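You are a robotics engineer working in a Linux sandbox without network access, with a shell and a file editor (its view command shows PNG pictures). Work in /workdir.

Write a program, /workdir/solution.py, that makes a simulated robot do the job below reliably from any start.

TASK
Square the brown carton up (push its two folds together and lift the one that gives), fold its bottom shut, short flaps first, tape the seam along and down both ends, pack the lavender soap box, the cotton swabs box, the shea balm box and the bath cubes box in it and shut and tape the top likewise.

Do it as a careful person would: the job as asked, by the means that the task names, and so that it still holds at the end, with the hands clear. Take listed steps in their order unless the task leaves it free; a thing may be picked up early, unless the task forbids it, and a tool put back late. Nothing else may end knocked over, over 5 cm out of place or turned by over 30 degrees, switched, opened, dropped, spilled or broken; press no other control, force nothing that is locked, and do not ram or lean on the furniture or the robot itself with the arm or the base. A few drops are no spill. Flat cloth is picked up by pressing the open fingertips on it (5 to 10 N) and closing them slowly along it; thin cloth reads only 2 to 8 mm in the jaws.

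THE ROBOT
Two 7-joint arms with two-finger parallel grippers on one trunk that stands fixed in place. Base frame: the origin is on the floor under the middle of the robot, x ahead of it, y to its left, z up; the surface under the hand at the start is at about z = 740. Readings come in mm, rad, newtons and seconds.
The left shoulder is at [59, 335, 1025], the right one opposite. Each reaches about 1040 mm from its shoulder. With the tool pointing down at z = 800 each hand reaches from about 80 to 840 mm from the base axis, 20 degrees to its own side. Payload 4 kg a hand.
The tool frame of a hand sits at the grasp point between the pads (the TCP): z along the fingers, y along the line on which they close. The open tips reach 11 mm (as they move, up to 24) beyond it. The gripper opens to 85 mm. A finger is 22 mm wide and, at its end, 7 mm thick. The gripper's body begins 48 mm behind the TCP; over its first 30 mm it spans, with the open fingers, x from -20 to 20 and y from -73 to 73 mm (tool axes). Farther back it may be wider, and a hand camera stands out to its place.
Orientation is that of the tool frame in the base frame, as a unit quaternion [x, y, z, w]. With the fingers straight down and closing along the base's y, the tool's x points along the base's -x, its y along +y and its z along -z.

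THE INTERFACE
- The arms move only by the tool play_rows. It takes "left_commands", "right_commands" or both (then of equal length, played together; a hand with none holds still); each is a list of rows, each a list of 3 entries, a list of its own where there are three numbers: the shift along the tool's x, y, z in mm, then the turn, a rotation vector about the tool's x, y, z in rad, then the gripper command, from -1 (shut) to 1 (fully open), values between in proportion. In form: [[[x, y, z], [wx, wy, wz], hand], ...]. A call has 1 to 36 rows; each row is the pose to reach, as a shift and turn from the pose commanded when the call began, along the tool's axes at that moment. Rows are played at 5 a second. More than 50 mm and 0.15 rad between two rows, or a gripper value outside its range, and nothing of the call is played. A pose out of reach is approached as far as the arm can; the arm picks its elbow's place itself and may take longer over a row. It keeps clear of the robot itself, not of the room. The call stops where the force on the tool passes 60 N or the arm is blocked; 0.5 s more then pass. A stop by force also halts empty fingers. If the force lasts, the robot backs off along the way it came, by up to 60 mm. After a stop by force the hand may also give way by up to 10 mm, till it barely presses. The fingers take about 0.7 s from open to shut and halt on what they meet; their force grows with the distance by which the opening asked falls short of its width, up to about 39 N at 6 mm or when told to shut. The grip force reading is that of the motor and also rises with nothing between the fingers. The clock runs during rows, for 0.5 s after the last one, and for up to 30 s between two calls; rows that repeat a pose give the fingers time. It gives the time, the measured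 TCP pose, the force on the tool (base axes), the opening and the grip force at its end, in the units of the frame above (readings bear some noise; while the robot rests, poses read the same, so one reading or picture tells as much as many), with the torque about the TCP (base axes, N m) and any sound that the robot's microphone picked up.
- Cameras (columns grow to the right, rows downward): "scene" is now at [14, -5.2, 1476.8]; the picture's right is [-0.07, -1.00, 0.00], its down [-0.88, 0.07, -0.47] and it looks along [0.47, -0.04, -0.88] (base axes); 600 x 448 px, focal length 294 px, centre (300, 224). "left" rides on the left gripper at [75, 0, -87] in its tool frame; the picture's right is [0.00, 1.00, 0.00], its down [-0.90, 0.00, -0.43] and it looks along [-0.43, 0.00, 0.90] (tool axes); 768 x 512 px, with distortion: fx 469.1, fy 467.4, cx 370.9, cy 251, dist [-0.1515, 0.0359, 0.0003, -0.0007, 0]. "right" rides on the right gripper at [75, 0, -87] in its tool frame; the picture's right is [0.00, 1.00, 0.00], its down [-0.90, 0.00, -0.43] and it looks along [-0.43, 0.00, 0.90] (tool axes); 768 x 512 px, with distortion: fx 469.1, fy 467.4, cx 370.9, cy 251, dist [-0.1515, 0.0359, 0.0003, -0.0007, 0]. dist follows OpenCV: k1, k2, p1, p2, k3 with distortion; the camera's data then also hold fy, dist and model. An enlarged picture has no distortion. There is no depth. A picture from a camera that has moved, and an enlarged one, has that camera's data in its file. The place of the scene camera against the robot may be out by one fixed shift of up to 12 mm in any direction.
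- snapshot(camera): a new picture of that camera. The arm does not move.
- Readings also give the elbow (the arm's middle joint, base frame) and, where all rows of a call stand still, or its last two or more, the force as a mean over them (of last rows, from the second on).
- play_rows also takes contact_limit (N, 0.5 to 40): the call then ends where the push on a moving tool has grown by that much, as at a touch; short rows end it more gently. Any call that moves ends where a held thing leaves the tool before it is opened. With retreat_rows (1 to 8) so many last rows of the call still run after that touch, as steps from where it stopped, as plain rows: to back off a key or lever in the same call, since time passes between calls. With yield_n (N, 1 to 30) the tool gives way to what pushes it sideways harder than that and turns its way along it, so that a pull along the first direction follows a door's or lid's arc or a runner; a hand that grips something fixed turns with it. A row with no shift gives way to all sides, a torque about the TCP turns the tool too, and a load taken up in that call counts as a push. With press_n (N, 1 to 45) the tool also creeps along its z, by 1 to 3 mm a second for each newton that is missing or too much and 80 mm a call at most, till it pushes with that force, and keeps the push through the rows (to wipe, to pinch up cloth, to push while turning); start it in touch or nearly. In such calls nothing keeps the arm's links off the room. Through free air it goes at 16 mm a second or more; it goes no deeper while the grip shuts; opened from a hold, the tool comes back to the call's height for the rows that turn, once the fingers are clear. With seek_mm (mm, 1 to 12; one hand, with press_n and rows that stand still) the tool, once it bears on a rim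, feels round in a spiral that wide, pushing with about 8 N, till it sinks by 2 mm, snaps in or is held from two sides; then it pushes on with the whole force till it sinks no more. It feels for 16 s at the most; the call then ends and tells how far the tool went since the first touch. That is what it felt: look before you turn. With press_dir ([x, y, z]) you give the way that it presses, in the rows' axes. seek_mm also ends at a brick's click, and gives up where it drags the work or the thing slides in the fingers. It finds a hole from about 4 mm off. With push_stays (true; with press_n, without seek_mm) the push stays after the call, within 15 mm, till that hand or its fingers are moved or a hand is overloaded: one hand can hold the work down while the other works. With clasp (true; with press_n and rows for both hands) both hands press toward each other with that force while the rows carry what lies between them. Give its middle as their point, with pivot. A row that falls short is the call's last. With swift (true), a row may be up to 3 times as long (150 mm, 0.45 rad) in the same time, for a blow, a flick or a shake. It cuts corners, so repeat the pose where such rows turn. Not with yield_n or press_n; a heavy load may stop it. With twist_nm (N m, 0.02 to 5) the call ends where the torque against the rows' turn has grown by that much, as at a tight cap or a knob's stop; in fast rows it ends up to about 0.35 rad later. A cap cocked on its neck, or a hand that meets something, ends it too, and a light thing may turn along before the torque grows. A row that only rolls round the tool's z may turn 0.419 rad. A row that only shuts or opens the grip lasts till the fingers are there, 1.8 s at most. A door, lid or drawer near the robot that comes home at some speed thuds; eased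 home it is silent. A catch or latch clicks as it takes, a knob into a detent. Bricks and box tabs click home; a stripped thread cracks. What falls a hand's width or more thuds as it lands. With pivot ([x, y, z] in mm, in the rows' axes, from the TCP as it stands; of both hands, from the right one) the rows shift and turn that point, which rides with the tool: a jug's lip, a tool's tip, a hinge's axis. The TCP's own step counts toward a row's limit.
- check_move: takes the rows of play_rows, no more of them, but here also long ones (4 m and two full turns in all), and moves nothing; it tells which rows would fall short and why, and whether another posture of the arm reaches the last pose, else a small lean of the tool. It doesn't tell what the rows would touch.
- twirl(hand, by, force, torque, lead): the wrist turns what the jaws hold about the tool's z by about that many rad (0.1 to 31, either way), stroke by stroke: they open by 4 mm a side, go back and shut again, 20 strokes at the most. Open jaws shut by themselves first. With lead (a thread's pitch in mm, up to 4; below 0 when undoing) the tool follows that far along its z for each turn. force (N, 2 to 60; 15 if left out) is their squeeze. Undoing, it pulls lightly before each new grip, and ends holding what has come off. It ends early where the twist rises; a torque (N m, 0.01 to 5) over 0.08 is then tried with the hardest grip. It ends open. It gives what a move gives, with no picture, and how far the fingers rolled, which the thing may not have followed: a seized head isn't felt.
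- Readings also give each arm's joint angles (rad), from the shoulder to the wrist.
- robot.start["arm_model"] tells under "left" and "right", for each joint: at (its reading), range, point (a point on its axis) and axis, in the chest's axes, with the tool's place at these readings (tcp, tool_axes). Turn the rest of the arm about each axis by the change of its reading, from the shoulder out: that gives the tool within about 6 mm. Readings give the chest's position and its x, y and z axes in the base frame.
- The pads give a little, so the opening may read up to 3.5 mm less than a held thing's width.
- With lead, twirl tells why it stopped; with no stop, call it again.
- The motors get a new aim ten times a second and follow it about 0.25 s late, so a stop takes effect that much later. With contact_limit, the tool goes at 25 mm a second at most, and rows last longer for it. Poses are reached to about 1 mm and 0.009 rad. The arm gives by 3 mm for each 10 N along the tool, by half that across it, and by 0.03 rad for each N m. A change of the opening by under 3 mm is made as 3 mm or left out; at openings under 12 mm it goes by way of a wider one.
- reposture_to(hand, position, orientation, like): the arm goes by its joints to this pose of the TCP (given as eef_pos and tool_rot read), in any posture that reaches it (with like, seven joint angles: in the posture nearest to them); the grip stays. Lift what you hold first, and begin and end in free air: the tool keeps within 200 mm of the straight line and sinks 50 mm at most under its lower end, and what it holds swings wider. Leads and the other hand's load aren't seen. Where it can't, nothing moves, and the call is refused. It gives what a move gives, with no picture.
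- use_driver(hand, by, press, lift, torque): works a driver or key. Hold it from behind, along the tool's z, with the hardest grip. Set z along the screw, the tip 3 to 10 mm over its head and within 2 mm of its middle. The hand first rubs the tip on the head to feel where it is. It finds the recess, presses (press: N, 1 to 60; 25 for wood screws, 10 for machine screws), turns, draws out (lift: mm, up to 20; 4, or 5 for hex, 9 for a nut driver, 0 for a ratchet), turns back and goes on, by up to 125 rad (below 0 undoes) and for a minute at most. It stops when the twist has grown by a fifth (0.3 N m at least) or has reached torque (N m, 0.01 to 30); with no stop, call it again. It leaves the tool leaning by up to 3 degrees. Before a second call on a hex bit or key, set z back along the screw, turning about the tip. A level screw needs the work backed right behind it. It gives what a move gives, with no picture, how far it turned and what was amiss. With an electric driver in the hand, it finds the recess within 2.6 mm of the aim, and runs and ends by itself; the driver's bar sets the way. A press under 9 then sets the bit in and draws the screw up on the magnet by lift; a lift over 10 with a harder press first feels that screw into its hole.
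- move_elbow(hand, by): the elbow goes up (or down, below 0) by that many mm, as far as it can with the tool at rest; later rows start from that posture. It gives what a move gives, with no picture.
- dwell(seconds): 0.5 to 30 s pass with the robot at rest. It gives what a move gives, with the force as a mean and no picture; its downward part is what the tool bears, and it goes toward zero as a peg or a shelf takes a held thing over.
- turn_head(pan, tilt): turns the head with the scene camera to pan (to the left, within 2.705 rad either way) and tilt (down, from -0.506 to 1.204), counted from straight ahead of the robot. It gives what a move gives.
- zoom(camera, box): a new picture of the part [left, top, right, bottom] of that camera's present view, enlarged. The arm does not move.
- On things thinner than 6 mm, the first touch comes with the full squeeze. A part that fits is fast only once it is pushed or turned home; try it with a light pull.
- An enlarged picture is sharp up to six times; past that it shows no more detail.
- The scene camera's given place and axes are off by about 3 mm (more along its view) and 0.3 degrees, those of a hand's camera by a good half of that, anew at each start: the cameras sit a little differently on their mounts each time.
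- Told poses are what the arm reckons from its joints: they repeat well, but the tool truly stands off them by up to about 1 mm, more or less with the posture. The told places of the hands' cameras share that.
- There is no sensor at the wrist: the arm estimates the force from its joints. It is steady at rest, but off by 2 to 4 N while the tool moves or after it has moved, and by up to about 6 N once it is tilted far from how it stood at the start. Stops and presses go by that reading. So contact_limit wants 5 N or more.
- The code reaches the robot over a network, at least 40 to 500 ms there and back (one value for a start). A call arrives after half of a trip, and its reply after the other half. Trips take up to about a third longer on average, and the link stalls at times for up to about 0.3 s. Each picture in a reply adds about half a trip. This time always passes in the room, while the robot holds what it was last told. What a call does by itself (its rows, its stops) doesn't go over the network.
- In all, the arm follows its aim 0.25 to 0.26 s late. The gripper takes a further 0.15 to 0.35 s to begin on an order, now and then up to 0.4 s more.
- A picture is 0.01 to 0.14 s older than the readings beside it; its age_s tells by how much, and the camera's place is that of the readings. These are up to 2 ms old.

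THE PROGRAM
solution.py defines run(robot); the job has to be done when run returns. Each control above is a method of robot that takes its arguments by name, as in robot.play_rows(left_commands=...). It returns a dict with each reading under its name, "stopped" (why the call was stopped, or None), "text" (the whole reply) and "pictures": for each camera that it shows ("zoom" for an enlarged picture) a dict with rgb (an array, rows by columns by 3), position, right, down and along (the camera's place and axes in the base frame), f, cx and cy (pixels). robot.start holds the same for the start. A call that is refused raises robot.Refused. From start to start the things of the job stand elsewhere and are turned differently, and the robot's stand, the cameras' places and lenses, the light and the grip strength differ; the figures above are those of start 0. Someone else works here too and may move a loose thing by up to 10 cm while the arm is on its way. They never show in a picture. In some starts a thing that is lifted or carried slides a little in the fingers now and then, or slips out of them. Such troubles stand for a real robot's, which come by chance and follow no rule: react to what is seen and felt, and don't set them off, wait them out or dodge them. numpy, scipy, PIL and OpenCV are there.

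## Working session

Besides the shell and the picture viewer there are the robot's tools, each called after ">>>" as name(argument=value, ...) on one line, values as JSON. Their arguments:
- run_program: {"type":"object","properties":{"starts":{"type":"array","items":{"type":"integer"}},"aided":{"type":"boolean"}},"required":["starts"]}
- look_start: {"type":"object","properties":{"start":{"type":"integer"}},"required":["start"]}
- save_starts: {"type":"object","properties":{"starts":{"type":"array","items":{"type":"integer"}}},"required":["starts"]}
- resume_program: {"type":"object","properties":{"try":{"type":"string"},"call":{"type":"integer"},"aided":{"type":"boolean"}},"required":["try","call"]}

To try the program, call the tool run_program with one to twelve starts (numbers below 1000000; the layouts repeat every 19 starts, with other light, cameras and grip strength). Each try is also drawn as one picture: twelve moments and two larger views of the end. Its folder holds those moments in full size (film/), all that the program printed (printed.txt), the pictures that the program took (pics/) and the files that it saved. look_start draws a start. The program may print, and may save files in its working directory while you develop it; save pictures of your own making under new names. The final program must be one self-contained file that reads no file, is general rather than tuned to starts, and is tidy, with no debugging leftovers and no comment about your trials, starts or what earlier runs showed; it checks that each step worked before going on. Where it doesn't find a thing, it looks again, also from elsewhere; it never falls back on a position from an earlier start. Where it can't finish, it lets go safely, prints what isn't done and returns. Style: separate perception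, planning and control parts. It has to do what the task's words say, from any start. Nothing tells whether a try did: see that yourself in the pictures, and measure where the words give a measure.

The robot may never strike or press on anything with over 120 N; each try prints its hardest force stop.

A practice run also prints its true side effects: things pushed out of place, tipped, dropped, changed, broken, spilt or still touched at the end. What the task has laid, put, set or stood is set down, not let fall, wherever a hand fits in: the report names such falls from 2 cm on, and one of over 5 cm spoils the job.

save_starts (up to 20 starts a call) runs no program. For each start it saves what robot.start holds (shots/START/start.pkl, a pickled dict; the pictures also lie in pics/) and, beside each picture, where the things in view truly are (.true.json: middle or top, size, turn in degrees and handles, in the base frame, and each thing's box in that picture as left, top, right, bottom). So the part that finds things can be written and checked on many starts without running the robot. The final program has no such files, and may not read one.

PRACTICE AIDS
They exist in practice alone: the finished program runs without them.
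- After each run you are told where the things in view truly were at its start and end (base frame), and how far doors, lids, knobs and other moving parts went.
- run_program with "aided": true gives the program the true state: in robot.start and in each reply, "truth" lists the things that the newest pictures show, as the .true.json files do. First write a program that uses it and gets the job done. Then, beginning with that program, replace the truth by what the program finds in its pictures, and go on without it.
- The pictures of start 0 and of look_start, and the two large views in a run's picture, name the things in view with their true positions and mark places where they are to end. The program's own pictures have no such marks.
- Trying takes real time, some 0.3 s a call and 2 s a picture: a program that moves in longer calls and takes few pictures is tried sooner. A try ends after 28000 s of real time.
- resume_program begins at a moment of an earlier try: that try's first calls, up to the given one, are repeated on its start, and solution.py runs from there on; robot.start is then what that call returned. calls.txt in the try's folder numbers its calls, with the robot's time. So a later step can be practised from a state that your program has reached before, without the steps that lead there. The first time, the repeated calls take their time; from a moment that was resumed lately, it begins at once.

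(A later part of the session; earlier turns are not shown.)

```bash
cd /workdir; cat dev/s/0_base.py
```

```text
"""Square a flat carton up, shut and tape its bottom, pack four boxes, shut and tape its top.

The file has five parts: geometry, perception, planning, control and the job itself.
Lengths are in mm and angles in degrees unless a name says otherwise; places are in the base frame.
"""
import itertools
import re
from dataclasses import dataclass, replace

import cv2
import numpy as np
from scipy import ndimage, optimize
from scipy.spatial.transform import Rotation

# ======================================================================================
# Geometry
# ======================================================================================

X, Y, Z = np.eye(3)
TABLE = 740.0
HANDS = ("left", "right")

# The carton. Heights count from the table it stands on.
BOARD = 3.5
HALF_LONG, HALF_SHORT = 110.0, 75.0             # from the middle to the hinges
OUT_LONG, OUT_SHORT = HALF_LONG + BOARD, HALF_SHORT + BOARD
WALL, FLAP = 101.0, 76.0
SHORT_DROP = 4.0                                # the short flaps are hinged this much lower
RIM_INVERTED = FLAP + WALL                      # the upper hinges while it stands on its top flaps
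RIM_UPRIGHT = BOARD + WALL                      # and while it stands on its taped bottom
FLOOR = 2 * BOARD
FLAT_LEFT, FLAT_RIGHT = -HALF_LONG, HALF_LONG + 2 * HALF_SHORT
FLAT_HALF = WALL / 2 + FLAP

# The tape gun in its own frame: x to the nose, z up as it lies, origin in its middle plane.
GUN_PLANE = 29.0
GUN_GRIP = np.array([-45.0, -16.5, 5.0])
GUN_ROLLER = np.array([142.5, -48.5, 0.0])
GUN_HUB = np.array([38.0, 10.5, 0.0])
GUN_BUTT = np.array([-150.0, -16.5, 0.0])
ROLLER_RADIUS, ROLL_RADIUS, HANDLE_WIDTH = 12.0, 53.5, 22.0

# The goods: width, length and height.
GOODS = {
    "bath cubes box": (42.0, 90.0, 36.0),
    "lavender soap box": (56.0, 85.0, 34.0),
    "cotton swabs box": (50.0, 80.0, 40.0),
    "shea balm box": (48.0, 48.0, 40.0),
}
TRAY_FLOOR = 4.0

# The hand.
FULL_GAP = 85.0
PAD_HALF, PAD_THICK = 11.0, 6.5


class Trouble(Exception):
    """A step did not work."""


def unit(v):
    v = np.asarray(v, float)
    return v / np.linalg.norm(v)


def sin(angle):
    return np.sin(np.radians(angle))


def cos(angle):
    return np.cos(np.radians(angle))


def ramp(x, start, end):
    """0 at start, 1 at end, and level beyond them."""
    return float(np.clip((x - start) / (end - start), 0, 1))


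def wrap(angle, period=360.0):
    return (angle + period / 2) % period - period / 2


def spin(axis, angle):
    return Rotation.from_rotvec(unit(axis) * np.radians(angle)).as_matrix()


def spin_between(a, b):
    """The least rotation that takes one unit vector to another."""
    normal = np.cross(a, b)
    if np.linalg.norm(normal) < 1e-9:
        return np.eye(3)
    return spin(normal, np.degrees(np.arctan2(np.linalg.norm(normal), a @ b)))


def axes(z, x):
    """The rotation whose third column is z and whose first is nearest to x."""
    z = unit(z)
    x = unit(x - z * (x @ z))
    return np.column_stack([x, np.cross(z, x), z])


def leaning(out, tilt, camera):
    """A hand that points down, its wrist leaning toward `out`, with its camera toward `camera`."""
    return spin(np.cross(Z, out), tilt) @ axes(-Z, camera)


def tip_length(gap):
    """How far the fingertips reach beyond the TCP at this opening."""
    return 11 + 13.5 * np.sqrt(max(0.0, 1 - (gap / FULL_GAP) ** 2))


@dataclass(frozen=True)
class Place:
    """Where a thing stands on the table: u is its own x axis, w its own y axis."""
    x: float
    y: float
    yaw: float

    @property
    def u(self):
        return np.array([cos(self.yaw), sin(self.yaw), 0.0])

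    @property
    def w(self):
        return np.cross(Z, self.u)

    @property
    def frame(self):
        return np.column_stack([self.u, self.w, Z])

    def at(self, u=0.0, w=0.0, height=0.0):
        return np.array([self.x, self.y, TABLE + height]) + u * self.u + w * self.w

    def shifted(self, u=0.0, w=0.0, turn=0.0):
        return Place(*self.at(u, w)[:2], self.yaw + turn)

    def toward(self, other, share):
        return Place(self.x + share * (other.x - self.x), self.y + share * (other.y - self.y),
                     self.yaw + share * wrap(other.yaw - self.yaw))

    def distance(self, other):
        return float(np.hypot(self.x - other.x, self.y - other.y))

    def near(self, other, distance, angle):
        return self.distance(other) <= distance and abs(wrap(self.yaw - other.yaw)) <= angle


@dataclass(frozen=True, eq=False)
class Pose:
    """A TCP position, the tool's axes as columns, and the opening of the fingers."""
    p: np.ndarray
    R: np.ndarray
    gap: float

    @staticmethod
    def touching(point, R, gap, x=0.0, y=0.0):
        """The pose that puts the spot (x, y) of the fingertips' end plane on the point."""
        return Pose(point - R @ np.array([x, y, tip_length(gap)]), R, gap)

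    def moved(self, shift):
        return replace(self, p=self.p + shift)

    def opened(self, gap):
        return replace(self, gap=gap)

    def level(self, z):
        return self.moved((z - self.p[2]) * Z)

    def turn_to(self, other):
        """The rotation vector to another pose, in this one's axes (rad)."""
        return Rotation.from_matrix(self.R.T @ other.R).as_rotvec()

    def toward(self, other, share):
        turn = Rotation.from_rotvec(share * self.turn_to(other)).as_matrix()
        return Pose(self.p + share * (other.p - self.p), self.R @ turn, other.gap)


class ArmModel:
    """The kinematics of one arm, from the model that the robot tells."""

    def __init__(self, start, hand):
        told = start["arm_model"][hand]
        origin, chest = np.array(start["chest position"]), np.array(start["chest axes"]).T
        self.side = 1 if hand == "left" else -1
        self.zero = np.array(told["at"])
        self.low, self.high = np.array(told["range"]).T
        self.points = np.array(told["point"]) @ chest.T + origin
        self.joint_axes = np.array([unit(a) for a in told["axis"]]) @ chest.T
        self.tcp = chest @ np.array(told["tcp"]) + origin
        self.tool = Rotation.from_matrix(chest @ np.array(told["tool_axes"]).T).as_matrix()
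        self.shoulder, elbow, wrist = self.points[[1, 3, 5]]
        self.upper, self.fore = np.linalg.norm(elbow - self.shoulder), np.linalg.norm(wrist - elbow)
        self.hand = np.linalg.norm(self.tcp - wrist)

    def forward(self, q):
        """The TCP, the tool's axes, and a point and the axis of each joint."""
        R, t, points, joint_axes = np.eye(3), np.zeros(3), [], []
        turns = Rotation.from_rotvec(self.joint_axes * (q - self.zero)[:, None]).as_matrix()
        for point, axis, turn in zip(self.points, self.joint_axes, turns):
            points.append(R @ point + t)
            joint_axes.append(R @ axis)
            t, R = t + R @ (point - turn @ point), R @ turn
        return R @ self.tcp + t, R @ self.tool, np.array(points), np.array(joint_axes)

    def follow(self, q, pose, limited=True):
        """The joints after the least motion from q toward the pose, and whether they get there."""
        for _ in range(20):
            p, R, points, joint_axes = self.forward(q)
            error = np.r_[(pose.p - p) / 300, Rotation.from_matrix(pose.R @ R.T).as_rotvec()]
            if np.linalg.norm(error) < 1e-3:
                return q, True
            J = np.vstack([np.cross(joint_axes, p - points).T / 300, joint_axes.T])
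            dq = J.T @ np.linalg.solve(J @ J.T + 1e-3 * np.eye(6), error)
            q = q + dq * min(1.0, 0.4 / np.abs(dq).max())
            if limited:
                q = np.clip(q, self.low, self.high)
        return q, False

    def elbows(self, wrists, swivels):
        """The elbow for each wrist point and each swivel from straight up toward the arm's own side."""
        line = wrists - self.shoulder
        span = np.linalg.norm(line, axis=-1, keepdims=True)
        line = line / span
        span = np.clip(span, abs(self.upper - self.fore) + 1, self.upper + self.fore - 1)
        up = Z - line * line[..., 2:]
        up /= np.linalg.norm(up, axis=-1, keepdims=True)
        out = self.side * np.cross(up, line)
        along = (self.upper ** 2 + span ** 2 - self.fore ** 2) / (2 * span)
        radius = np.sqrt(self.upper ** 2 - along ** 2)
        swing = cos(swivels)[:, None] * up[..., None, :] + sin(swivels)[:, None] * out[..., None, :]
        return (self.shoulder + along * line)[..., None, :] + radius[..., None] * swing

    def swivel(self, points):
        """The elbow's swivel, from the points of the joints."""
        up, out, down = self.elbows(points[5], np.array([0.0, 90.0, 180.0]))
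        middle = (up + down) / 2
        return np.degrees(np.arctan2((points[3] - middle) @ (out - middle), (points[3] - middle) @ (up - middle)))

    def margin(self, q):
        """How far a posture is from the joints' limits and from an awkward elbow (rad)."""
        points = self.forward(q)[2]
        limits = np.minimum(q - self.low, self.high - q) + 0.08 * (np.arange(7) == 3)
        return min(limits.min(), q[1] - 0.1, np.radians(self.swivel(points) + 4), (points[3, 2] - TABLE - 220) / 150)

    def margins_along(self, q, poses):
        """The margin at each pose as the arm follows them from q; -1 from where it falls short."""
        result = np.full(len(poses), -1.0)
        for i, pose in enumerate(poses):
            q, reached = self.follow(q, pose)
            if not reached:
                break
            result[i] = self.margin(q)
        return result

    def swung(self, q, pose):
        """The postures that the elbow can swing to with the tool at rest, as (swivel, joints)."""
        found = []
        for way in (1, -1):
            now = q
            for _ in range(24):
                p, _, points, joint_axes = self.forward(now)
                free = np.linalg.svd(np.vstack([np.cross(joint_axes, p - points).T / 300, joint_axes.T]))[2][-1]
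                gain = self.swivel(self.forward(now + 0.01 * free)[2]) - self.swivel(points)
                now, reached = self.follow(now + 0.2 * way * np.sign(gain) * free, pose)
                swivel = self.swivel(self.forward(now)[2])
                if not reached or (swivel > 100 if way > 0 else swivel < 5):
                    break
                if swivel >= 5:
                    found.append((swivel, now))
        return found
```

```bash
cd /workdir; cat dev/s/2_plan.py
```

```text
# ======================================================================================
# Planning: hand poses for each manoeuvre, and where on the table to do them
# ======================================================================================

FOLD_GAP = 68.0             # the fingers' spread on the flat carton and on its end walls
CLASP_HALF = 108.0          # a clasp aims this far from the middle, so that it squeezes gently
CLASP_TILT, TURN_TILT = 50.0, 12.0
HOLD_SIDE = 33.0            # the hand on the short flaps leaves this room for the first long flap
START_LEAN, TOP_LEAN, END_LEAN, CUT_LEAN = 10.0, 20.0, 54.0, 34.0
START_DEPTH, END_DEPTH = 48.0, 74.0
STRIP = ((0, -START_DEPTH, START_LEAN, -15), (90, -HALF_LONG, TOP_LEAN, 0), (90, HALF_LONG, TOP_LEAN, 0),
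         (180, 0, END_LEAN, 0), (180, END_DEPTH, END_LEAN, 0), (180, END_DEPTH, CUT_LEAN, -20))
STACK_OFFSET, GRIP_DEPTH = 49.0, 18.0

# The carton's section about the clasped point as (away from the robot, up), before each quarter turn.
QUARTER_TURNS = {
    "open": ((-FLAT_HALF, FLAT_HALF), (-OUT_SHORT, OUT_SHORT)),
    "inverted": ((-OUT_SHORT, OUT_SHORT), (-FLAT_HALF, WALL / 2 + BOARD)),
    "lying": ((-FLAT_HALF + 12, WALL / 2 + BOARD + 12), (-OUT_SHORT, OUT_SHORT)),
}


def slide_poses(flat, height):
    """Both hands on top of the flat carton."""
    return (Pose.touching(flat.at(FLAT_LEFT + 40, 0, height), axes(-Z, -flat.u), FOLD_GAP),
            Pose.touching(flat.at(FLAT_RIGHT - 40, 0, height), axes(-Z, flat.u), FOLD_GAP))


def left_fold_pose(flat, tilt, push):
    """The left fingers against the fold that stays on the table."""
    spot = flat.at(FLAT_LEFT + push, 0, 1.5 + 2 * PAD_HALF * sin(tilt))
    return Pose.touching(spot, leaning(-flat.u, tilt, -flat.u), FOLD_GAP, x=-PAD_HALF)


def right_fold_pose(flat, angle, push=0.0, press=0.0, hooked=False):
    """The right fingers on the fold that rises, with the end walls at this angle to the table.

    The near finger keeps to the wall; on the way up the far one swings over the top to press on it.
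    """
    u, w = flat.u, flat.w
    dip, swing = (1.0, 1.0) if hooked else (ramp(angle, 45, 62), ramp(angle, 60, 82))
    closing = cos(13 * dip) * (u * sin(55 * swing) - w * cos(55 * swing)) - sin(13 * dip) * Z
    fingers = -Z + np.tan(np.radians(5 * (1 - dip))) * u
    fingers = unit(fingers - closing * (fingers @ closing))
    side = np.cross(closing, fingers)
    R = axes(fingers, side * np.sign(side @ (u + w)))
    short = 2 * HALF_SHORT
    height = max(2.0, short * sin(angle) - 4 - press)
    along = HALF_LONG + short * cos(angle) + BOARD * sin(angle)
    if angle > 80:
        along -= max(0.0, BOARD + short * sin(angle) - height) * cos(angle) / sin(angle)
    spot = flat.at(along - push, -FOLD_GAP / 2, height) - FOLD_GAP / 2 * closing
    return Pose.touching(spot, R, FOLD_GAP, x=-PAD_HALF)


def clasp_poses(middle, u, half, tilt, pitch=0.0):
    """Both hands against the end walls, leaning out by tilt and toward the robot by pitch."""
    up = cos(pitch) * Z - sin(pitch) * np.cross(Z, u)
    poses = []
    for out in (-u, u):
        R = axes(-sin(tilt) * out - cos(tilt) * up, -cos(tilt) * out + sin(tilt) * up)
        poses.append(Pose.touching(middle + half * out, R, FOLD_GAP, x=PAD_HALF))
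    return tuple(poses)


def clasp_height(section, turned):
    """How high the clasped point is while the carton, turned by this angle, just touches the table."""
    return max(a * sin(turned) - b * cos(turned) for a, b in itertools.product(*section))


def pinch_pose(carton, rim, gap):
    """A hand astride the far long flap."""
    return Pose(carton.at(0, HALF_SHORT + BOARD / 2, rim + FLAP - 18), axes(-Z, -carton.u), gap)


def flap_point(hinge, out, angle, radius):
    """A point on the outer face of a flap that is folded in by this angle."""
    return hinge + radius * (cos(angle) * Z - sin(angle) * out) + BOARD * (cos(angle) * out + sin(angle) * Z)


def short_flap_poses(carton, rim, left_angle, right_angle, back=0.0):
    """The shut left hand behind its short flap, and the open right hand astride the other one."""
    u, height, tilt = carton.u, rim - SHORT_DROP, 20 + 25 * ramp(left_angle, 10, 45)
    hinge = carton.at(-HALF_LONG - back, HOLD_SIDE - 9, height)
    radius, edge = (56.0, -PAD_HALF) if left_angle <= 90 - tilt else (56.0 - 2 * PAD_HALF, PAD_HALF)
    left = Pose.touching(flap_point(hinge, -u, left_angle, radius), leaning(-u, tilt, -u), 0.0, x=edge)
    hinge = carton.at(HALF_LONG + back, HOLD_SIDE, height)
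    spot = flap_point(hinge, u, right_angle, 62.0 + 5.5 * ramp(right_angle, 60, 90))
    right = Pose.touching(spot - FULL_GAP / 2 * u, axes(-Z, carton.w), FULL_GAP)
    return left, right


def long_flap_pose(carton, rim, side, angle, press=0.0, lead=0.0):
    """The fingertips on the top edge of the long flap on this side; lead takes them toward its hinge.

    The camera is toward the far side for both hands, so the left hand leans more as it nears the right one.
    """
    out = side * carton.w
    tilt = 35.0 if side > 0 else 28 + 20 * ramp(angle, 0, 40)
    hinge, R = carton.at(0, side * HALF_SHORT, rim), leaning(out, tilt, carton.w)
    if angle <= 90 - tilt:
        spot, edge = flap_point(hinge, out, angle, FLAP), -lead
    else:
        spot, edge = flap_point(hinge, out, angle, FLAP - PAD_HALF - lead), PAD_HALF
    return Pose.touching(spot - press * Z, R, FULL_GAP / 2, x=side * edge)


def seam_hold_pose(carton, rim, press):
    """The left hand astride the seam, near the end that is taped last."""
    R = leaning(carton.u, 12, carton.u)
    return Pose.touching(carton.at(66, 0, rim + BOARD - press), R, 72.0, x=PAD_HALF)


def side_hold_pose(carton, rim, press):
    """The left hand on the near long flap, out of the gun's way."""
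    R = leaning(-carton.w, 43, carton.w)
    return Pose.touching(carton.at(0, -58, rim + BOARD - press), R, 72.0, x=-PAD_HALF)


@dataclass(frozen=True, eq=False)
class GunHold:
    """How the right hand holds the gun: the TCP and the tool's axes in the gun's frame."""
    p: np.ndarray
    R: np.ndarray

    @staticmethod
    def tilted(tilt):
        return GunHold(GUN_GRIP, leaning(-X, tilt, X))

    def hand(self, origin, frame, gap=0.0):
        """The hand's pose for the gun at this origin with these axes."""
        return Pose(origin + frame @ self.p, frame @ self.R, gap)

    def gun(self, pose):
        """The gun's origin and axes for the hand at this pose."""
        frame = pose.R @ self.R.T
        return pose.p - frame @ self.p, frame

    def lying(self, gun, gap):
        return self.hand(gun.at(0, 0, GUN_PLANE), gun.frame, gap)

    def rolling(self, carton, rim, face, run, lean, press):
        """The roller on the seam: face is 0 on the first end wall, 90 on top and 180 on the last end wall.

        run counts along the face from the top edge or the top's middle, lean from upright toward the last end.
        """
        u = carton.u
        normal, ahead = sin(face) * Z - cos(face) * u, cos(face) * Z + sin(face) * u
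        roller = carton.at(OUT_LONG * np.sign(face - 90), 0, rim + BOARD)
        roller = roller + run * ahead + (ROLLER_RADIUS - press) * normal
        frame = axes(carton.w, -cos(lean) * Z - sin(lean) * u)
        return self.hand(roller - frame @ GUN_ROLLER, frame)


def stack_pose(carton, end, base, size):
    """The left hand with a box at rest in this end of the carton, on a base of this height."""
    spot = carton.at(end * (STACK_OFFSET - 6), 0, FLOOR + base + size[2] - GRIP_DEPTH)
    return Pose.touching(spot, axes(-Z, -end * carton.u), size[0])


def box_pose(box, base, size, flip):
    """The left hand on a box whose x axis is its width; flip chooses the camera's side."""
    spot = box.at(0, flip * 6, base + size[2] - GRIP_DEPTH)
    return Pose.touching(spot, axes(-Z, flip * box.w), size[0])


def outline(u0, u1, w0, w1, step=25.0):
    """Points round a rectangle, as (u, w)."""
    us, ws = (np.linspace(a, b, 2 + int((b - a) / step)) for a, b in ((u0, u1), (w0, w1)))
    return np.array([(u, w) for u in us for w in (w0, w1)] + [(u, w) for u in (u0, u1) for w in ws])


def line_distance(points, a, b):
    share = np.clip(np.sum((points - a) * (b - a), -1) / np.sum((b - a) ** 2, -1), 0, 1)
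    return np.linalg.norm(points - a - share[..., None] * (b - a), axis=-1)


class SitePlanner:
    """Chooses places where the carton fits and both arms have room. Margins are in rad, or mm / 150."""

    SWIVELS = np.arange(0.0, 91.0, 10.0)
    CHEST_FRONT, CHEST_TOP = 170.0, 897.0

    def __init__(self, models, table):
        self.models, self.table = models, table
        self.sites = np.array([(x, y, 0.0) for x in range(320, 600, 10) for y in range(-340, -30, 10)])

    def margins(self, hand, pose, sites, load=()):
        """The margin of a pose that is shifted to each site, for each swivel of the elbow."""
        arm = self.models[hand]
        p, (side, _, along) = pose.p + sites, pose.R.T
        wrists = p - arm.hand * along
        elbows = arm.elbows(wrists, self.SWIVELS)
        span = np.linalg.norm(wrists - arm.shoulder, axis=1)
        bend = (span ** 2 - arm.upper ** 2 - arm.fore ** 2) / (2 * arm.upper * arm.fore)
        elbow_joint = np.arccos(np.clip(bend, -1, 1))
        wrist_joint = np.arccos(np.clip((wrists[:, None] - elbows) @ along / arm.fore, -1, 1))
        joints = np.minimum(arm.high[3] - elbow_joint + 0.1, elbow_joint - 0.25 - np.maximum(0, bend - 1))
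        joints = np.minimum(joints[:, None], arm.high[5] - wrist_joint)
        room = elbows[..., 2] - (TABLE + 220)
        balls = [(p, 25), (p - 60 * along, 60), (p - 97 * along + 80 * side, 22), (p - 130 * along, 42)]
        balls += [(point + sites, radius) for point, radius in load]
        for point, radius in balls:
            room = np.minimum(room, line_distance(point[:, None], arm.shoulder, elbows) - 48 - radius)
        for point, radius in balls + [(p - 220 * along, 42), (wrists, 48)]:
            chest = np.hypot(np.maximum(0, point[:, 0] - self.CHEST_FRONT), np.maximum(0, point[:, 2] - self.CHEST_TOP))
            post = line_distance(point, arm.shoulder, arm.shoulder - 130 * Z) - 50
            free = np.minimum(np.minimum(chest, post), self.table.leaflet_distance(point) - 10)
            room = np.minimum(room, free[:, None] - radius)
        return np.minimum(joints, room / 150)

    def floor_margin(self, yaw, points, sites, spare):
        """The margin of an outline to the things on the table; negative where it has less than `spare`."""
        spots = sites[:, None, :2] + points @ Place(0, 0, yaw).frame[:2, :2].T
        return (self.table.clearance(spots).min(1) - spare) / 60

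    def edge_margin(self, yaw, sites):
        corners = outline(-OUT_LONG, OUT_LONG, -OUT_SHORT, OUT_SHORT, 500) @ Place(0, 0, yaw).frame[:2, :2].T
        return (self.table.inside(sites[:, None, :2] + corners).min(1) + 12) / 80

    def turning_site(self, near, flat):
        """Where to tip the carton over, and the hands' pitch at the start; if flat, it is also opened there."""
        footprint = [outline(-185, 185, -FLAT_HALF, FLAT_HALF)]
        if flat:
            footprint = [outline(-OUT_LONG, FLAT_RIGHT, -FLAT_HALF, FLAT_HALF),
                         outline(FLAT_LEFT - 34, FLAT_RIGHT + 32, -45, 45)]
        best = (-np.inf,)
        for yaw, pitch in itertools.product((-102, -96, -90, -84, -78), (40, 30, 20)):
            origin = Place(0, 0, yaw)
            score = np.minimum(self.floor_margin(yaw, np.vstack(footprint), self.sites, 2),
                               self.edge_margin(yaw, self.sites))
            poses = [clasp_poses(origin.at(0, 0, height), origin.u, half, CLASP_TILT, pitch - turned)
                     for height, turned in ((OUT_SHORT, 0), (FLAT_HALF, 0), (FLAT_HALF, 90), (70, 90))
                     for half in (CLASP_HALF, 135)]
            if flat:
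                poses += [(left_fold_pose(origin, 30, 0), right_fold_pose(origin, angle)) for angle in (2, 96, 140)]
            for pair in poses:
                for hand, pose in zip(HANDS, pair):
                    score = np.minimum(score, self.margins(hand, pose, self.sites).max(1))
            away = np.hypot(self.sites[:, 0] - near.x, self.sites[:, 1] - near.y)
            score = np.minimum(score, 0.3) - away / 6000 - abs(yaw + 90) / 600 + pitch / 1500
            i = score.argmax()
            best = max(best, (score[i], *self.sites[i, :2], yaw, pitch))
        if best[0] < -0.1:
            raise Trouble("there is no room on the table to turn the carton over")
        return Place(*best[1:4]), best[4]

    def gun_hold(self, gun):
        """The most tilted hold, up to 25 degrees, in which the right arm reaches the gun."""
        for tilt in (25, 20, 15, 10, 5):
            hold = GunHold.tilted(tilt)
            if self.margins("right", hold.lying(gun, 0), np.zeros((1, 3))).max() > 0.17:
                return hold
        return GunHold.tilted(0)

    def taping_margins(self, origin, hold, sites, rims):
        """The right arm's margin along the whole strip, for each swivel of its elbow."""
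        result = np.inf
        for rim in rims:
            for where in STRIP:
                pose = hold.rolling(origin, rim, *where)
                middle, frame = hold.gun(pose)
                load = ((middle + frame @ GUN_BUTT, 20), (middle + frame @ GUN_HUB, ROLL_RADIUS + 3))
                result = np.minimum(result, self.margins("right", pose, sites, load))
        return result

    def taping_site(self, hold, rim):
        """Where to shut and tape the carton, and to pack it if it stands upright."""
        best = (-np.inf,)
        for yaw in range(-170, -114, 5):
            origin = Place(0, 0, yaw)
            score = np.minimum(self.floor_margin(yaw, outline(-OUT_LONG, OUT_LONG, -OUT_SHORT, OUT_SHORT), self.sites, 8),
                               self.edge_margin(yaw, self.sites))
            sites = self.sites[score > -0.1]
            score = np.minimum(score[score > -0.1], self.taping_margins(origin, hold, sites, [rim]).max(1))
            poses = [(hand, pose.moved(lift * Z)) for angle, lift in ((0, 40), (45, 0), (90, 0))
                     for hand, pose in zip(HANDS, short_flap_poses(origin, rim, angle, angle, back=lift / 2))]
            poses += [(hand, long_flap_pose(origin, rim, side, angle).moved(lift * Z))
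                      for hand, side in zip(HANDS, (-1, 1)) for angle, lift in ((0, 30), (90, 0))]
            poses += [("left", seam_hold_pose(origin, rim, press)) for press in (0, -75)]
            poses += [("left", side_hold_pose(origin, rim, 0))]
            if rim == RIM_UPRIGHT:
                poses += [("left", stack_pose(origin, end, 185, (50, 80, 40))) for end in (-1, 1)]
            for hand, pose in poses:
                score = np.minimum(score, self.margins(hand, pose, sites).max(1))
            if len(sites):
                i = score.argmax()
                best = max(best, (score[i], *sites[i, :2], yaw))
        if best[0] < -0.05:
            raise Trouble("there is no room on the table to tape the carton")
        return Place(*best[1:])

    def slide_path(self, start, goal):
        """Places by which the flat carton gets to the goal with the most room."""
        points = outline(FLAT_LEFT, FLAT_RIGHT, -FLAT_HALF, FLAT_HALF)
        middle = (FLAT_LEFT + FLAT_RIGHT) / 2
        a, b = start.shifted(middle), goal.shifted(middle)
        best = None
        for turned, dx, dy in itertools.product((0.5, 0.15, 0.85), (0, -25, -50), (0, -25, 25)):
            half = a.toward(b, 0.5)
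            via = Place(half.x + dx, half.y + dy, a.toward(b, turned).yaw)
            path = [p.toward(q, f).shifted(-middle) for p, q in ((a, via), (via, b)) for f in (0.25, 0.5, 0.75, 1)]
            room = [self.table.clearance(p.at()[:2] + points @ p.frame[:2, :2].T).min() for p in path]
            score = np.minimum(room, 25).sum() + 4 * min(min(room), 15) - np.hypot(dx, dy) / 10
            if best is None or score > best[0]:
                best = (score, path)
        return best[1]
```

```bash
cd /workdir; cat dev/s/3_control.py; cat dev/s/4_job.py
```

```text
# ======================================================================================
# Control
# ======================================================================================

class Arms:
    """Moves the hands through poses in the base frame and keeps track of what they were last told."""

    ROWS_PER_CALL = 36

    def __init__(self, robot, models):
        self.robot, self.models, self.reading = robot, models, robot.start
        self.told = {hand: self.measured(hand) for hand in HANDS}
        self.sounds = []

    def measured(self, hand):
        turn = Rotation.from_quat(self.reading[hand + "_tool_rot"]).as_matrix()
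        return Pose(np.array(self.reading[hand + "_eef_pos"], float), turn, self.opening(hand))

    def opening(self, hand):
        return float(self.reading[hand + "_opening"])

    def joints(self, hand):
        return np.array(self.reading[hand + "_joint angles"], float)

    def force(self, hand):
        return np.array(self.reading[hand + "_ft_force"], float)

    def give(self, hand):
        """How far a load has pushed the hand off the pose it was told."""
        return self.measured(hand).p - self.told[hand].p

    def _note(self, reading):
        self.reading = reading
        self.sounds += [line for line in reading["text"].splitlines() if line.startswith("heard")]

    def _adopt(self, hand):
        self.told[hand] = self.measured(hand).opened(self.told[hand].gap)

    def _rows(self, legs, step, turn):
        """Poses for each hand, row by row, through its waypoints; the hands pass their waypoints together."""
        now = {hand: self.told[hand] for hand in legs}
        rows = []
        for i in range(max(map(len, legs.values()))):
            goal = {hand: poses[min(i, len(poses) - 1)] for hand, poses in legs.items()}
            count = max(max(np.linalg.norm(goal[hand].p - now[hand].p) / step,
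                            np.linalg.norm(now[hand].turn_to(goal[hand])) / turn) for hand in legs)
            count = max(1, int(np.ceil(count - 1e-6)))
            rows += [{hand: now[hand].toward(goal[hand], k / count) for hand in legs} for k in range(1, count + 1)]
            now = goal
        return rows

    def _play(self, rows, options):
        """One call. Returns the number of rows that were done, and why it stopped, if it did."""
        commands = {}
        for hand in rows[0]:
            start = self.told[hand]
            commands[hand + "_commands"] = [
                [(start.R.T @ (row[hand].p - start.p)).tolist(), start.turn_to(row[hand]).tolist(),
                 float(np.clip(2 * row[hand].gap / FULL_GAP - 1, -1, 1))] for row in rows]
        try:
            self._note(self.robot.play_rows(**commands, **options))
        except self.robot.Refused as refusal:
            raise Trouble(f"a move was refused: {refusal}") from refusal
        stop = self.reading["stopped"]
        if not stop:
            self.told.update(rows[-1])
            short = [line for line in self.reading["text"].splitlines() if "out of reach" in line]
            for hand in rows[0]:
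                if any(line.startswith(hand) for line in short):
                    self._adopt(hand)
            return len(rows), short[0] if short else None
        number = re.search(r"row (\d+)", stop)
        done = min(int(number.group(1)), len(rows)) if number else len(rows)
        self.told.update(rows[done - 1])
        for hand in HANDS:
            self._adopt(hand)
        return done, stop

    def _set_elbow(self, hand, q):
        """Swing the elbow to its place in this posture, with the tool at rest."""
        model = self.models[hand]
        now = model.forward(self.joints(hand))[2]
        try:
            if model.swivel(now) > 2:
                self._note(self.robot.move_elbow(hand=hand, by=float(model.forward(q)[2][3, 2] - now[3, 2])))
            else:
                pose = self.told[hand]
                self._note(self.robot.reposture_to(hand=hand, position=pose.p.tolist(), like=q.tolist(),
                                                   orientation=Rotation.from_matrix(pose.R).as_quat().tolist()))
        except self.robot.Refused:
            pass

    def ready_elbow(self, hand, poses, enough=0.12):
        """Set the elbow so that the arm can follow the poses. Returns how many of them it then can."""
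        model, q = self.models[hand], self.joints(hand)
        margins = model.margins_along(q, poses)
        if margins.min() >= enough:
            return len(poses)

        def merit(margins, swivel):
            return np.minimum.accumulate(np.minimum(margins, 0.35)).mean() + min(margins.min(), 0.35) - abs(swivel - 40) / 900

        best = (merit(margins, 40), margins, None)
        for swivel, posture in model.swung(q, self.told[hand]):
            margins = model.margins_along(posture, poses)
            if merit(margins, swivel) > best[0] + 0.01:
                best = (merit(margins, swivel), margins, posture)
        _, margins, posture = best
        if posture is not None:
            self._set_elbow(hand, posture)
        tight = np.flatnonzero(margins < min(0.06, margins[0] - 0.01))
        return max(2, tight[0] - 2) if len(tight) else len(poses)

    def prepare(self, left=None, right=None):
        """Set the elbows for a whole manoeuvre while the hands are still free."""
        for hand, poses in zip(HANDS, (left, right)):
            if poses is not None:
                self.ready_elbow(hand, [row[hand] for row in self._rows({hand: list(poses)}, 60, 0.2)], enough=0.25)

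    def move(self, left=None, right=None, step=45.0, turn=0.13, rest=0, **options):
        """Play waypoints (or one pose) for one hand or both. Returns whether a touch ended it early."""
        legs = {hand: [poses] if isinstance(poses, Pose) else list(poses)
                for hand, poses in zip(HANDS, (left, right)) if poses is not None}
        rows = self._rows(legs, step, turn)
        rows += rows[-1:] * rest
        for _ in range(len(rows) + 4):
            if not rows:
                break
            before = dict(self.told)
            count = min(self.ready_elbow(hand, [row[hand] for row in rows[:self.ROWS_PER_CALL]]) for hand in rows[0])
            done, stop = self._play(rows[:count], options)
            if not stop:
                rows = rows[done:]
            elif "left the tool" in stop:
                # Fingers that come free of a load read like a loss, so go on; callers check what they carry.
                rest_of = [{**before, **row} for row in rows[done - 1:]]
                rows = self._rows({hand: [row[hand] for row in rest_of] for hand in HANDS}, step, turn)
            elif "contact_limit" in options and "out of reach" not in stop:
                return True
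            else:
                raise Trouble(stop)
        return False

    def grip(self, hand, gap):
        self.move(**{hand: self.told[hand].opened(gap)}, rest=4)

    def lift(self, left=None, right=None, step=30.0):
        """Shift the hands by these vectors."""
        shifts = {hand: shift for hand, shift in zip(HANDS, (left, right)) if shift is not None}
        self.move(**{hand: self.told[hand].moved(shift) for hand, shift in shifts.items()}, step=step)

    def _roll_path(self, hand, goal):
        """Waypoints to the goal that roll the way round for which the wrist has the room."""
        start = self.told[hand]
        upright = [spin_between(pose.R[:, 2], -Z) @ pose.R for pose in (start, goal)]
        roll = np.degrees(np.arctan2(np.cross(upright[0][:, 0], upright[1][:, 0])[2], upright[0][:, 0] @ upright[1][:, 0]))
        model, best = self.models[hand], None
        for angle in (roll, roll - 360 * np.sign(roll)):
            path = []
            for share in np.linspace(0, 1, 9)[1:]:
                along = unit((1 - share) * start.R[:, 2] + share * goal.R[:, 2])
                R = spin_between(-Z, along) @ spin(Z, share * angle) @ upright[0]
                path.append(Pose(start.p + share * (goal.p - start.p), R, goal.gap))
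            q, beyond = self.joints(hand), 0.0
            for pose in path:
                q = model.follow(q, pose, limited=False)[0]
                beyond = max(beyond, abs(q[6]) - 2.6)
            cost = beyond + abs(angle) / 720
            if best is None or cost < best[0]:
                best = (cost, path)
        return best[1]

    def swing(self, left=None, right=None):
        """Go straight to poses in free air, however far the hands have to roll."""
        self.move(**{hand: self._roll_path(hand, goal) for hand, goal in zip(HANDS, (left, right)) if goal is not None},
                  turn=0.145)


# ======================================================================================
# The job
# ======================================================================================

class Job:
    """The steps in their order. Each looks before it touches, and looks again to see that it worked."""

    ASIDE = {"left": np.array([430.0, 210.0, 1035.0]), "right": np.array([430.0, -520.0, 1035.0])}

    def __init__(self, robot):
        models = {hand: ArmModel(robot.start, hand) for hand in HANDS}
        self.arms = Arms(robot, models)
        self.sight = Sight(robot)
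        self.planner = SitePlanner(models, None)
        self.carton = self.gun = self.site = self.pitch = None

    def steps(self):
        return [
            ("look the table over", self.survey),
            ("square the carton up", self.square_up),
            ("stand it bottom up", self.stand_inverted),
            ("fold the bottom shut", lambda: self.fold_shut(RIM_INVERTED)),
            ("tape the bottom", lambda: self.tape(RIM_INVERTED)),
            ("turn it upright", self.turn_upright),
            ("pack the four boxes", self.pack),
            ("fold the top shut", lambda: self.fold_shut(RIM_UPRIGHT)),
            ("tape the top", lambda: self.tape(RIM_UPRIGHT)),
        ]

    def aside(self, left=None, right=None):
        """Take the hands out of the view of the carton, each with its camera toward the given side."""
        self.arms.swing(**{hand: Pose(self.ASIDE[hand], axes(-Z, camera), FOLD_GAP)
                           for hand, camera in zip(HANDS, (left, right)) if camera is not None})

    def look(self, shape):
        self.carton = self.sight.carton(shape, self.carton)
        return self.carton

    # ---- looking the table over

    def survey(self):
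        self.arms.move(**{hand: self.arms.told[hand].level(max(1045, self.arms.told[hand].p[2])) for hand in HANDS})
        self.aside(left=X, right=X)
        self.planner.table, self.carton, self.gun = self.sight.survey()

    # ---- squaring up

    def slide_flat(self, goal):
        arms, flat = self.arms, self.carton
        arms.swing(*slide_poses(flat, 190))
        flat = self.look("flat")
        arms.move(*slide_poses(flat, 35))
        arms.move(*slide_poses(flat, 4), step=8, rest=2)
        arms.move(*zip(*[slide_poses(place, 4) for place in self.planner.slide_path(flat, goal)]), step=10, turn=0.05, rest=2)
        arms.move(*slide_poses(goal, 30), step=15)
        arms.move(*slide_poses(goal, 120))
        self.carton = goal

    def open_tube(self, push):
        """Push the folds together, lift the right one, and fold the walls past square so that they stay."""
        arms, flat = self.arms, self.carton
        start = left_fold_pose(flat, 4, -10), right_fold_pose(flat, 2, -10)
        arms.move(*[[pose.moved(60 * Z), pose.moved(20 * Z)] for pose in start])
        arms.move(*start, step=8)
        for angles in ((2, 2, 3, 4, 6), (8, 11, 14, 18, 22, *range(26, 56, 5)), (*range(60, 90, 5), 88, 92, 96)):
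            pushes = [push * ramp(angle, 45, 18) for angle in angles]
            tilts = [4 + 18 * ramp(angle, 50, 75) + 8 * ramp(angle, 85, 92) for angle in angles]
            arms.move([left_fold_pose(flat, tilt, p) for tilt, p in zip(tilts, pushes)],
                      [right_fold_pose(flat, angle, p) for angle, p in zip(angles, pushes)], step=4, turn=0.06, rest=2)
        arms.move(right=right_fold_pose(flat, 97, press=11), step=2, rest=2)
        left = arms.told["left"]
        arms.move(left=[left.moved(10 * Z - 12 * flat.u), left.moved(200 * Z - 150 * flat.u)])
        arms.move(right=[right_fold_pose(flat, angle, press=11 - 5 * ramp(angle, 105, 120))
                         for angle in np.linspace(97, 144, 12)], step=8, rest=2)
        arms.move(right=[right_fold_pose(flat, angle, press=6 - 10 * ramp(angle, 110, 90), hooked=True)
                         for angle in np.linspace(144, 85, 24)], step=8, rest=2)
        right = arms.told["right"]
        arms.move(right=[right.moved(30 * flat.u + 15 * Z), right.moved(100 * flat.u + 70 * Z)], step=15)

    def square_up(self):
        self.site, self.pitch = self.planner.turning_site(self.carton, flat=True)
        self.slide_flat(self.site)
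        self.look("flat")
        self.open_tube(14)
        self.aside(left=-Y, right=Y)

    # ---- moving and turning the carton

    def clasp(self, poses, goal_poses):
        """Close both hands on the end walls; poses(half) gives them at that distance from the middle."""
        arms = self.arms
        arms.move(*poses(OUT_LONG + 22), step=30)
        arms.move(*poses(OUT_LONG + 4), step=10)
        arms.move(*poses(CLASP_HALF), step=3, rest=2)
        arms.move(*zip(*goal_poses), step=10, turn=0.06, rest=2)

    def quarter_turn(self, shape, offset=0.0):
        """Tip the carton a quarter turn away from the robot, between both hands."""
        arms, section = self.arms, QUARTER_TURNS[shape]

        def poses(place, turned, half, lift=0.0):
            middle = place.at(0, 0, clasp_height(section, turned) + lift)
            return clasp_poses(middle, place.u, half, CLASP_TILT, self.pitch - turned)

        start = self.look(shape).shifted(w=offset)
        arms.swing(*poses(start, 0, OUT_LONG + 45, 90))
        path = [poses(start.toward(self.site, turned / 90), turned, CLASP_HALF, 10) for turned in range(0, 91, 6)]
        arms.prepare(*zip(*path))
        self.clasp(lambda half: poses(start, 0, half), path)
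        arms.move(*poses(self.site, 90, CLASP_HALF, 1), step=3, rest=2)
        arms.move(*poses(self.site, 90, OUT_LONG + 8, 1), step=4)
        arms.move(*[[a, b] for a, b in zip(poses(self.site, 90, OUT_LONG + 25, 8), poses(self.site, 60, OUT_LONG + 70, 110))])
        self.carton = self.site

    def carry_shut(self, goal):
        """Take the carton with its taped bottom up to another place, between both hands."""
        arms, start = self.arms, self.carton

        def poses(place, half, lift=0.0):
            return clasp_poses(place.at(0, 0, RIM_INVERTED - 28 + lift), place.u, half, TURN_TILT)

        arms.swing(*poses(start, OUT_LONG + 25, 90))
        self.clasp(lambda half: poses(start, half),
                   [poses(start.toward(goal, share), CLASP_HALF, 7) for share in np.linspace(0, 1, 13)])
        arms.move(*poses(goal, CLASP_HALF, 0), step=3, rest=2)
        arms.move(*poses(goal, OUT_LONG + 8), step=4)
        arms.move(*poses(goal, OUT_LONG + 60, 40))
        self.carton = goal

    def drag_open(self, goal, rim):
        """Take the open carton to another place by its far long flap."""
        arms, start = self.arms, self.carton
        above = pinch_pose(start, rim, 40).moved(70 * Z)
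        arms.swing(right=above.level(max(above.p[2], self.ASIDE["right"][2])))
        arms.move(right=above)
        arms.move(right=pinch_pose(start, rim, 40), step=15)
        arms.grip("right", 0)
        arms.move(right=[pinch_pose(start.toward(goal, share), rim + 1, 0) for share in np.linspace(0, 1, 16)],
                  step=12, turn=0.08, rest=2)
        arms.move(right=pinch_pose(goal, rim, 40), rest=4)
        arms.lift(right=70 * Z)
        self.carton = goal

    def bring_to_taping(self, shape, rim):
        goal = self.planner.taping_site(self.planner.gun_hold(self.gun), rim)
        self.look(shape)
        self.drag_open(goal, rim)
        self.aside(right=goal.w)

    def stand_inverted(self):
        self.quarter_turn("open")
        self.aside(left=X, right=Y)
        self.bring_to_taping("inverted open", RIM_INVERTED)

    def turn_upright(self):
        self.site, self.pitch = self.planner.turning_site(self.look("inverted"), flat=False)
        self.carry_shut(self.site)
        self.quarter_turn("inverted")
        self.quarter_turn("lying", offset=-12)
        self.aside(left=X, right=Y)
        self.bring_to_taping("upright open", RIM_UPRIGHT)

    # ---- the flaps

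    def fold_short_flaps(self, carton, rim):
        """Ends with the open right hand holding both short flaps down."""
        arms = self.arms
        start = short_flap_poses(carton, rim, 0, 0, back=18)
        arms.swing(*[pose.moved(lift * Z) for pose, lift in zip(start, (50, 60))])
        arms.move(*start, step=20)
        path = [short_flap_poses(carton, rim, min(95, angle + 15 * ramp(angle, 25, 55)), angle)
                for angle in range(0, 96, 5)]
        arms.move(*zip(*path), step=7, rest=2)
        left = arms.told["left"].opened(FULL_GAP / 2)
        arms.move(left=[arms.told["left"].moved(25 * Z - 15 * carton.u), left.moved(105 * Z - 70 * carton.u)], step=25)

    def fold_long_flap(self, hand, carton, rim, lead):
        arms, side = self.arms, -1 if hand == "left" else 1
        above = long_flap_pose(carton, rim, side, 0, press=-15)
        arms.swing(**{hand: above.moved(20 * Z + 30 * side * carton.w)})
        arms.move(**{hand: above}, step=20)
        arms.move(**{hand: long_flap_pose(carton, rim, side, 0, press=4)}, step=4, rest=2)
        path = [long_flap_pose(carton, rim, side, angle, 4 * ramp(angle, 80, 50), lead * ramp(angle, 55, 85))
                for angle in np.linspace(0, 91, 16)]
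        arms.move(**{hand: path}, step=6, rest=2)

    def fold_shut(self, rim):
        arms, stand = self.arms, "inverted" if rim == RIM_INVERTED else "upright"
        carton = self.look(stand + " open")
        self.fold_short_flaps(carton, rim)
        self.fold_long_flap("left", carton, rim, lead=20)
        arms.lift(right=110 * Z, step=20)
        self.fold_long_flap("right", carton, rim, lead=10)
        arms.move(*[[long_flap_pose(carton, rim, side, angle, lead=20 * ramp(angle, 30, 80))
                     for angle in np.linspace(90, 25, 12)] for side in (-1, 1)], step=8)
        arms.lift(left=50 * Z - 40 * carton.w, right=50 * Z + 40 * carton.w)
        self.aside(left=-Y, right=X)
        self.look(stand + " folded")

    # ---- the tape

    def take_gun(self):
        arms = self.arms
        hold = self.planner.gun_hold(self.gun)
        arms.swing(right=hold.lying(self.gun, 50).moved(150 * Z))
        self.gun = self.sight.gun(self.gun)
        hold = self.planner.gun_hold(self.gun)
        grasp = hold.lying(self.gun, 50)
        arms.move(right=grasp.moved(50 * Z))
        arms.move(right=grasp, step=12)
        arms.grip("right", 0)
        arms.lift(right=200 * Z, step=20)
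        if abs(arms.opening("right") - HANDLE_WIDTH) > 4:
            raise Trouble("the tape gun is not in the hand")
        return hold

    def return_gun(self, hold):
        arms = self.arms
        rest = hold.lying(self.gun, 0)
        arms.move(right=[rest.moved(230 * Z), rest.moved(30 * Z)], step=30, turn=0.1)
        arms.move(right=rest, step=5, rest=2)
        arms.grip("right", 50)
        arms.lift(right=150 * Z)

    def lay_strip(self, hold, carton, rim):
        arms = self.arms

        def roller(*where):
            return hold.rolling(carton, rim, *where)

        arms.move(left=seam_hold_pose(carton, rim, -40), step=30)
        arms.move(left=seam_hold_pose(carton, rim, 13), step=6, rest=2)
        arms.move(right=[roller(0, 50, START_LEAN, -20), roller(0, -START_DEPTH, START_LEAN, -15)], step=20, rest=2)
        arms.move(right=roller(0, -START_DEPTH, START_LEAN, 6), step=4, rest=2)
        arms.move(right=roller(0, 0, START_LEAN, 6), step=5, rest=1)
        arms.move(right=[roller(face, 0, START_LEAN + (TOP_LEAN - START_LEAN) * face / 90, 5.5)
                         for face in np.linspace(0, 89.9, 7)], step=4)
        arms.move(right=roller(90, -78, TOP_LEAN, 5), step=5, rest=2)
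        arms.move(left=[seam_hold_pose(carton, rim, -10)], step=8)
        arms.move(left=seam_hold_pose(carton, rim, -40).moved(-30 * carton.w))
        arms.swing(left=side_hold_pose(carton, rim, -30))
        arms.move(left=side_hold_pose(carton, rim, 13), step=6, rest=2)
        arms.move(right=roller(90, OUT_LONG - 3, TOP_LEAN, 6), step=8, rest=1)
        arms.move(right=[roller(face, 0, TOP_LEAN + (END_LEAN - TOP_LEAN) * (face - 90) / 90, 6)
                         for face in np.linspace(90.1, 180, 10)], step=30, turn=0.08, rest=1)
        arms.move(right=roller(180, END_DEPTH, END_LEAN, 6), step=6, rest=2)
        for lean in np.arange(46, CUT_LEAN - 1, -4):
            arms.sounds.clear()
            arms.move(right=roller(180, END_DEPTH, lean, 6), step=6, rest=2)
            if any("snap" in sound for sound in arms.sounds):
                break
        arms.move(right=roller(180, END_DEPTH - 10, 42, -22), step=6)
        arms.move(right=roller(180, -45, 42, -22), step=20)
        arms.move(left=side_hold_pose(carton, rim, -12), step=8)
        arms.lift(left=70 * Z - 30 * carton.w)

    def tape(self, rim):
        arms, stand = self.arms, "inverted" if rim == RIM_INVERTED else "upright"
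        hold = self.take_gun()
        carton = self.carton
        ready = hold.rolling(carton, rim, 0, 85, START_LEAN, -20).moved(60 * carton.w)
        arms.move(right=arms.told["right"].toward(ready, 0.5).level(ready.p[2] - 30), step=30, turn=0.1)
        arms.move(right=ready, step=30, turn=0.1)
        arms.prepare(right=[hold.rolling(carton, rim, *where) for where in STRIP])
        carton = self.look(stand + " folded")
        arms.swing(left=seam_hold_pose(carton, rim, -75))
        self.lay_strip(hold, carton, rim)
        self.aside(left=-Y)
        arms.lift(right=150 * carton.w + 20 * Z)
        self.return_gun(hold)
        self.aside(right=Y)
        self.look(stand)

    # ---- the goods

    def pack_box(self, name, end, base):
        arms, size = self.arms, GOODS[name]
        box, stands_on = self.sight.box(name)
        flip = min((-1, 1), key=lambda f: -f * box.w @ unit((1, -1, 0)))
        grasp = box_pose(box, stands_on, size, flip).opened(size[0] + 22)
        arms.swing(left=grasp.moved(150 * Z))
        box, stands_on = self.sight.box(name)
        grasp = box_pose(box, stands_on, size, flip).opened(size[0] + 22)
        arms.move(left=grasp.moved(35 * Z))
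        arms.move(left=grasp, step=12)
        arms.grip("left", size[0] - 3)
        rest = stack_pose(self.carton, end, base, size).opened(size[0] - 3)
        over = rest.moved((RIM_INVERTED + 18 - FLOOR - base) * Z)
        arms.move(left=arms.told["left"].level(over.p[2]), step=30)
        arms.swing(left=over)
        arms.move(left=rest.moved(20 * Z), step=20)
        arms.move(left=rest, step=5, rest=2)
        arms.grip("left", size[0] + 9)
        arms.move(left=arms.told["left"].level(over.p[2]), step=20)

    def pack(self):
        for name, end, base in (("bath cubes box", 1, 0), ("lavender soap box", -1, 0),
                                ("shea balm box", 1, 36), ("cotton swabs box", -1, 34)):
            self.aside(left=X)
            self.look("upright open")
            self.pack_box(name, end, base)
        self.aside(left=X)


def run(robot):
    job = Job(robot)
    for name, step in job.steps():
        step()
```

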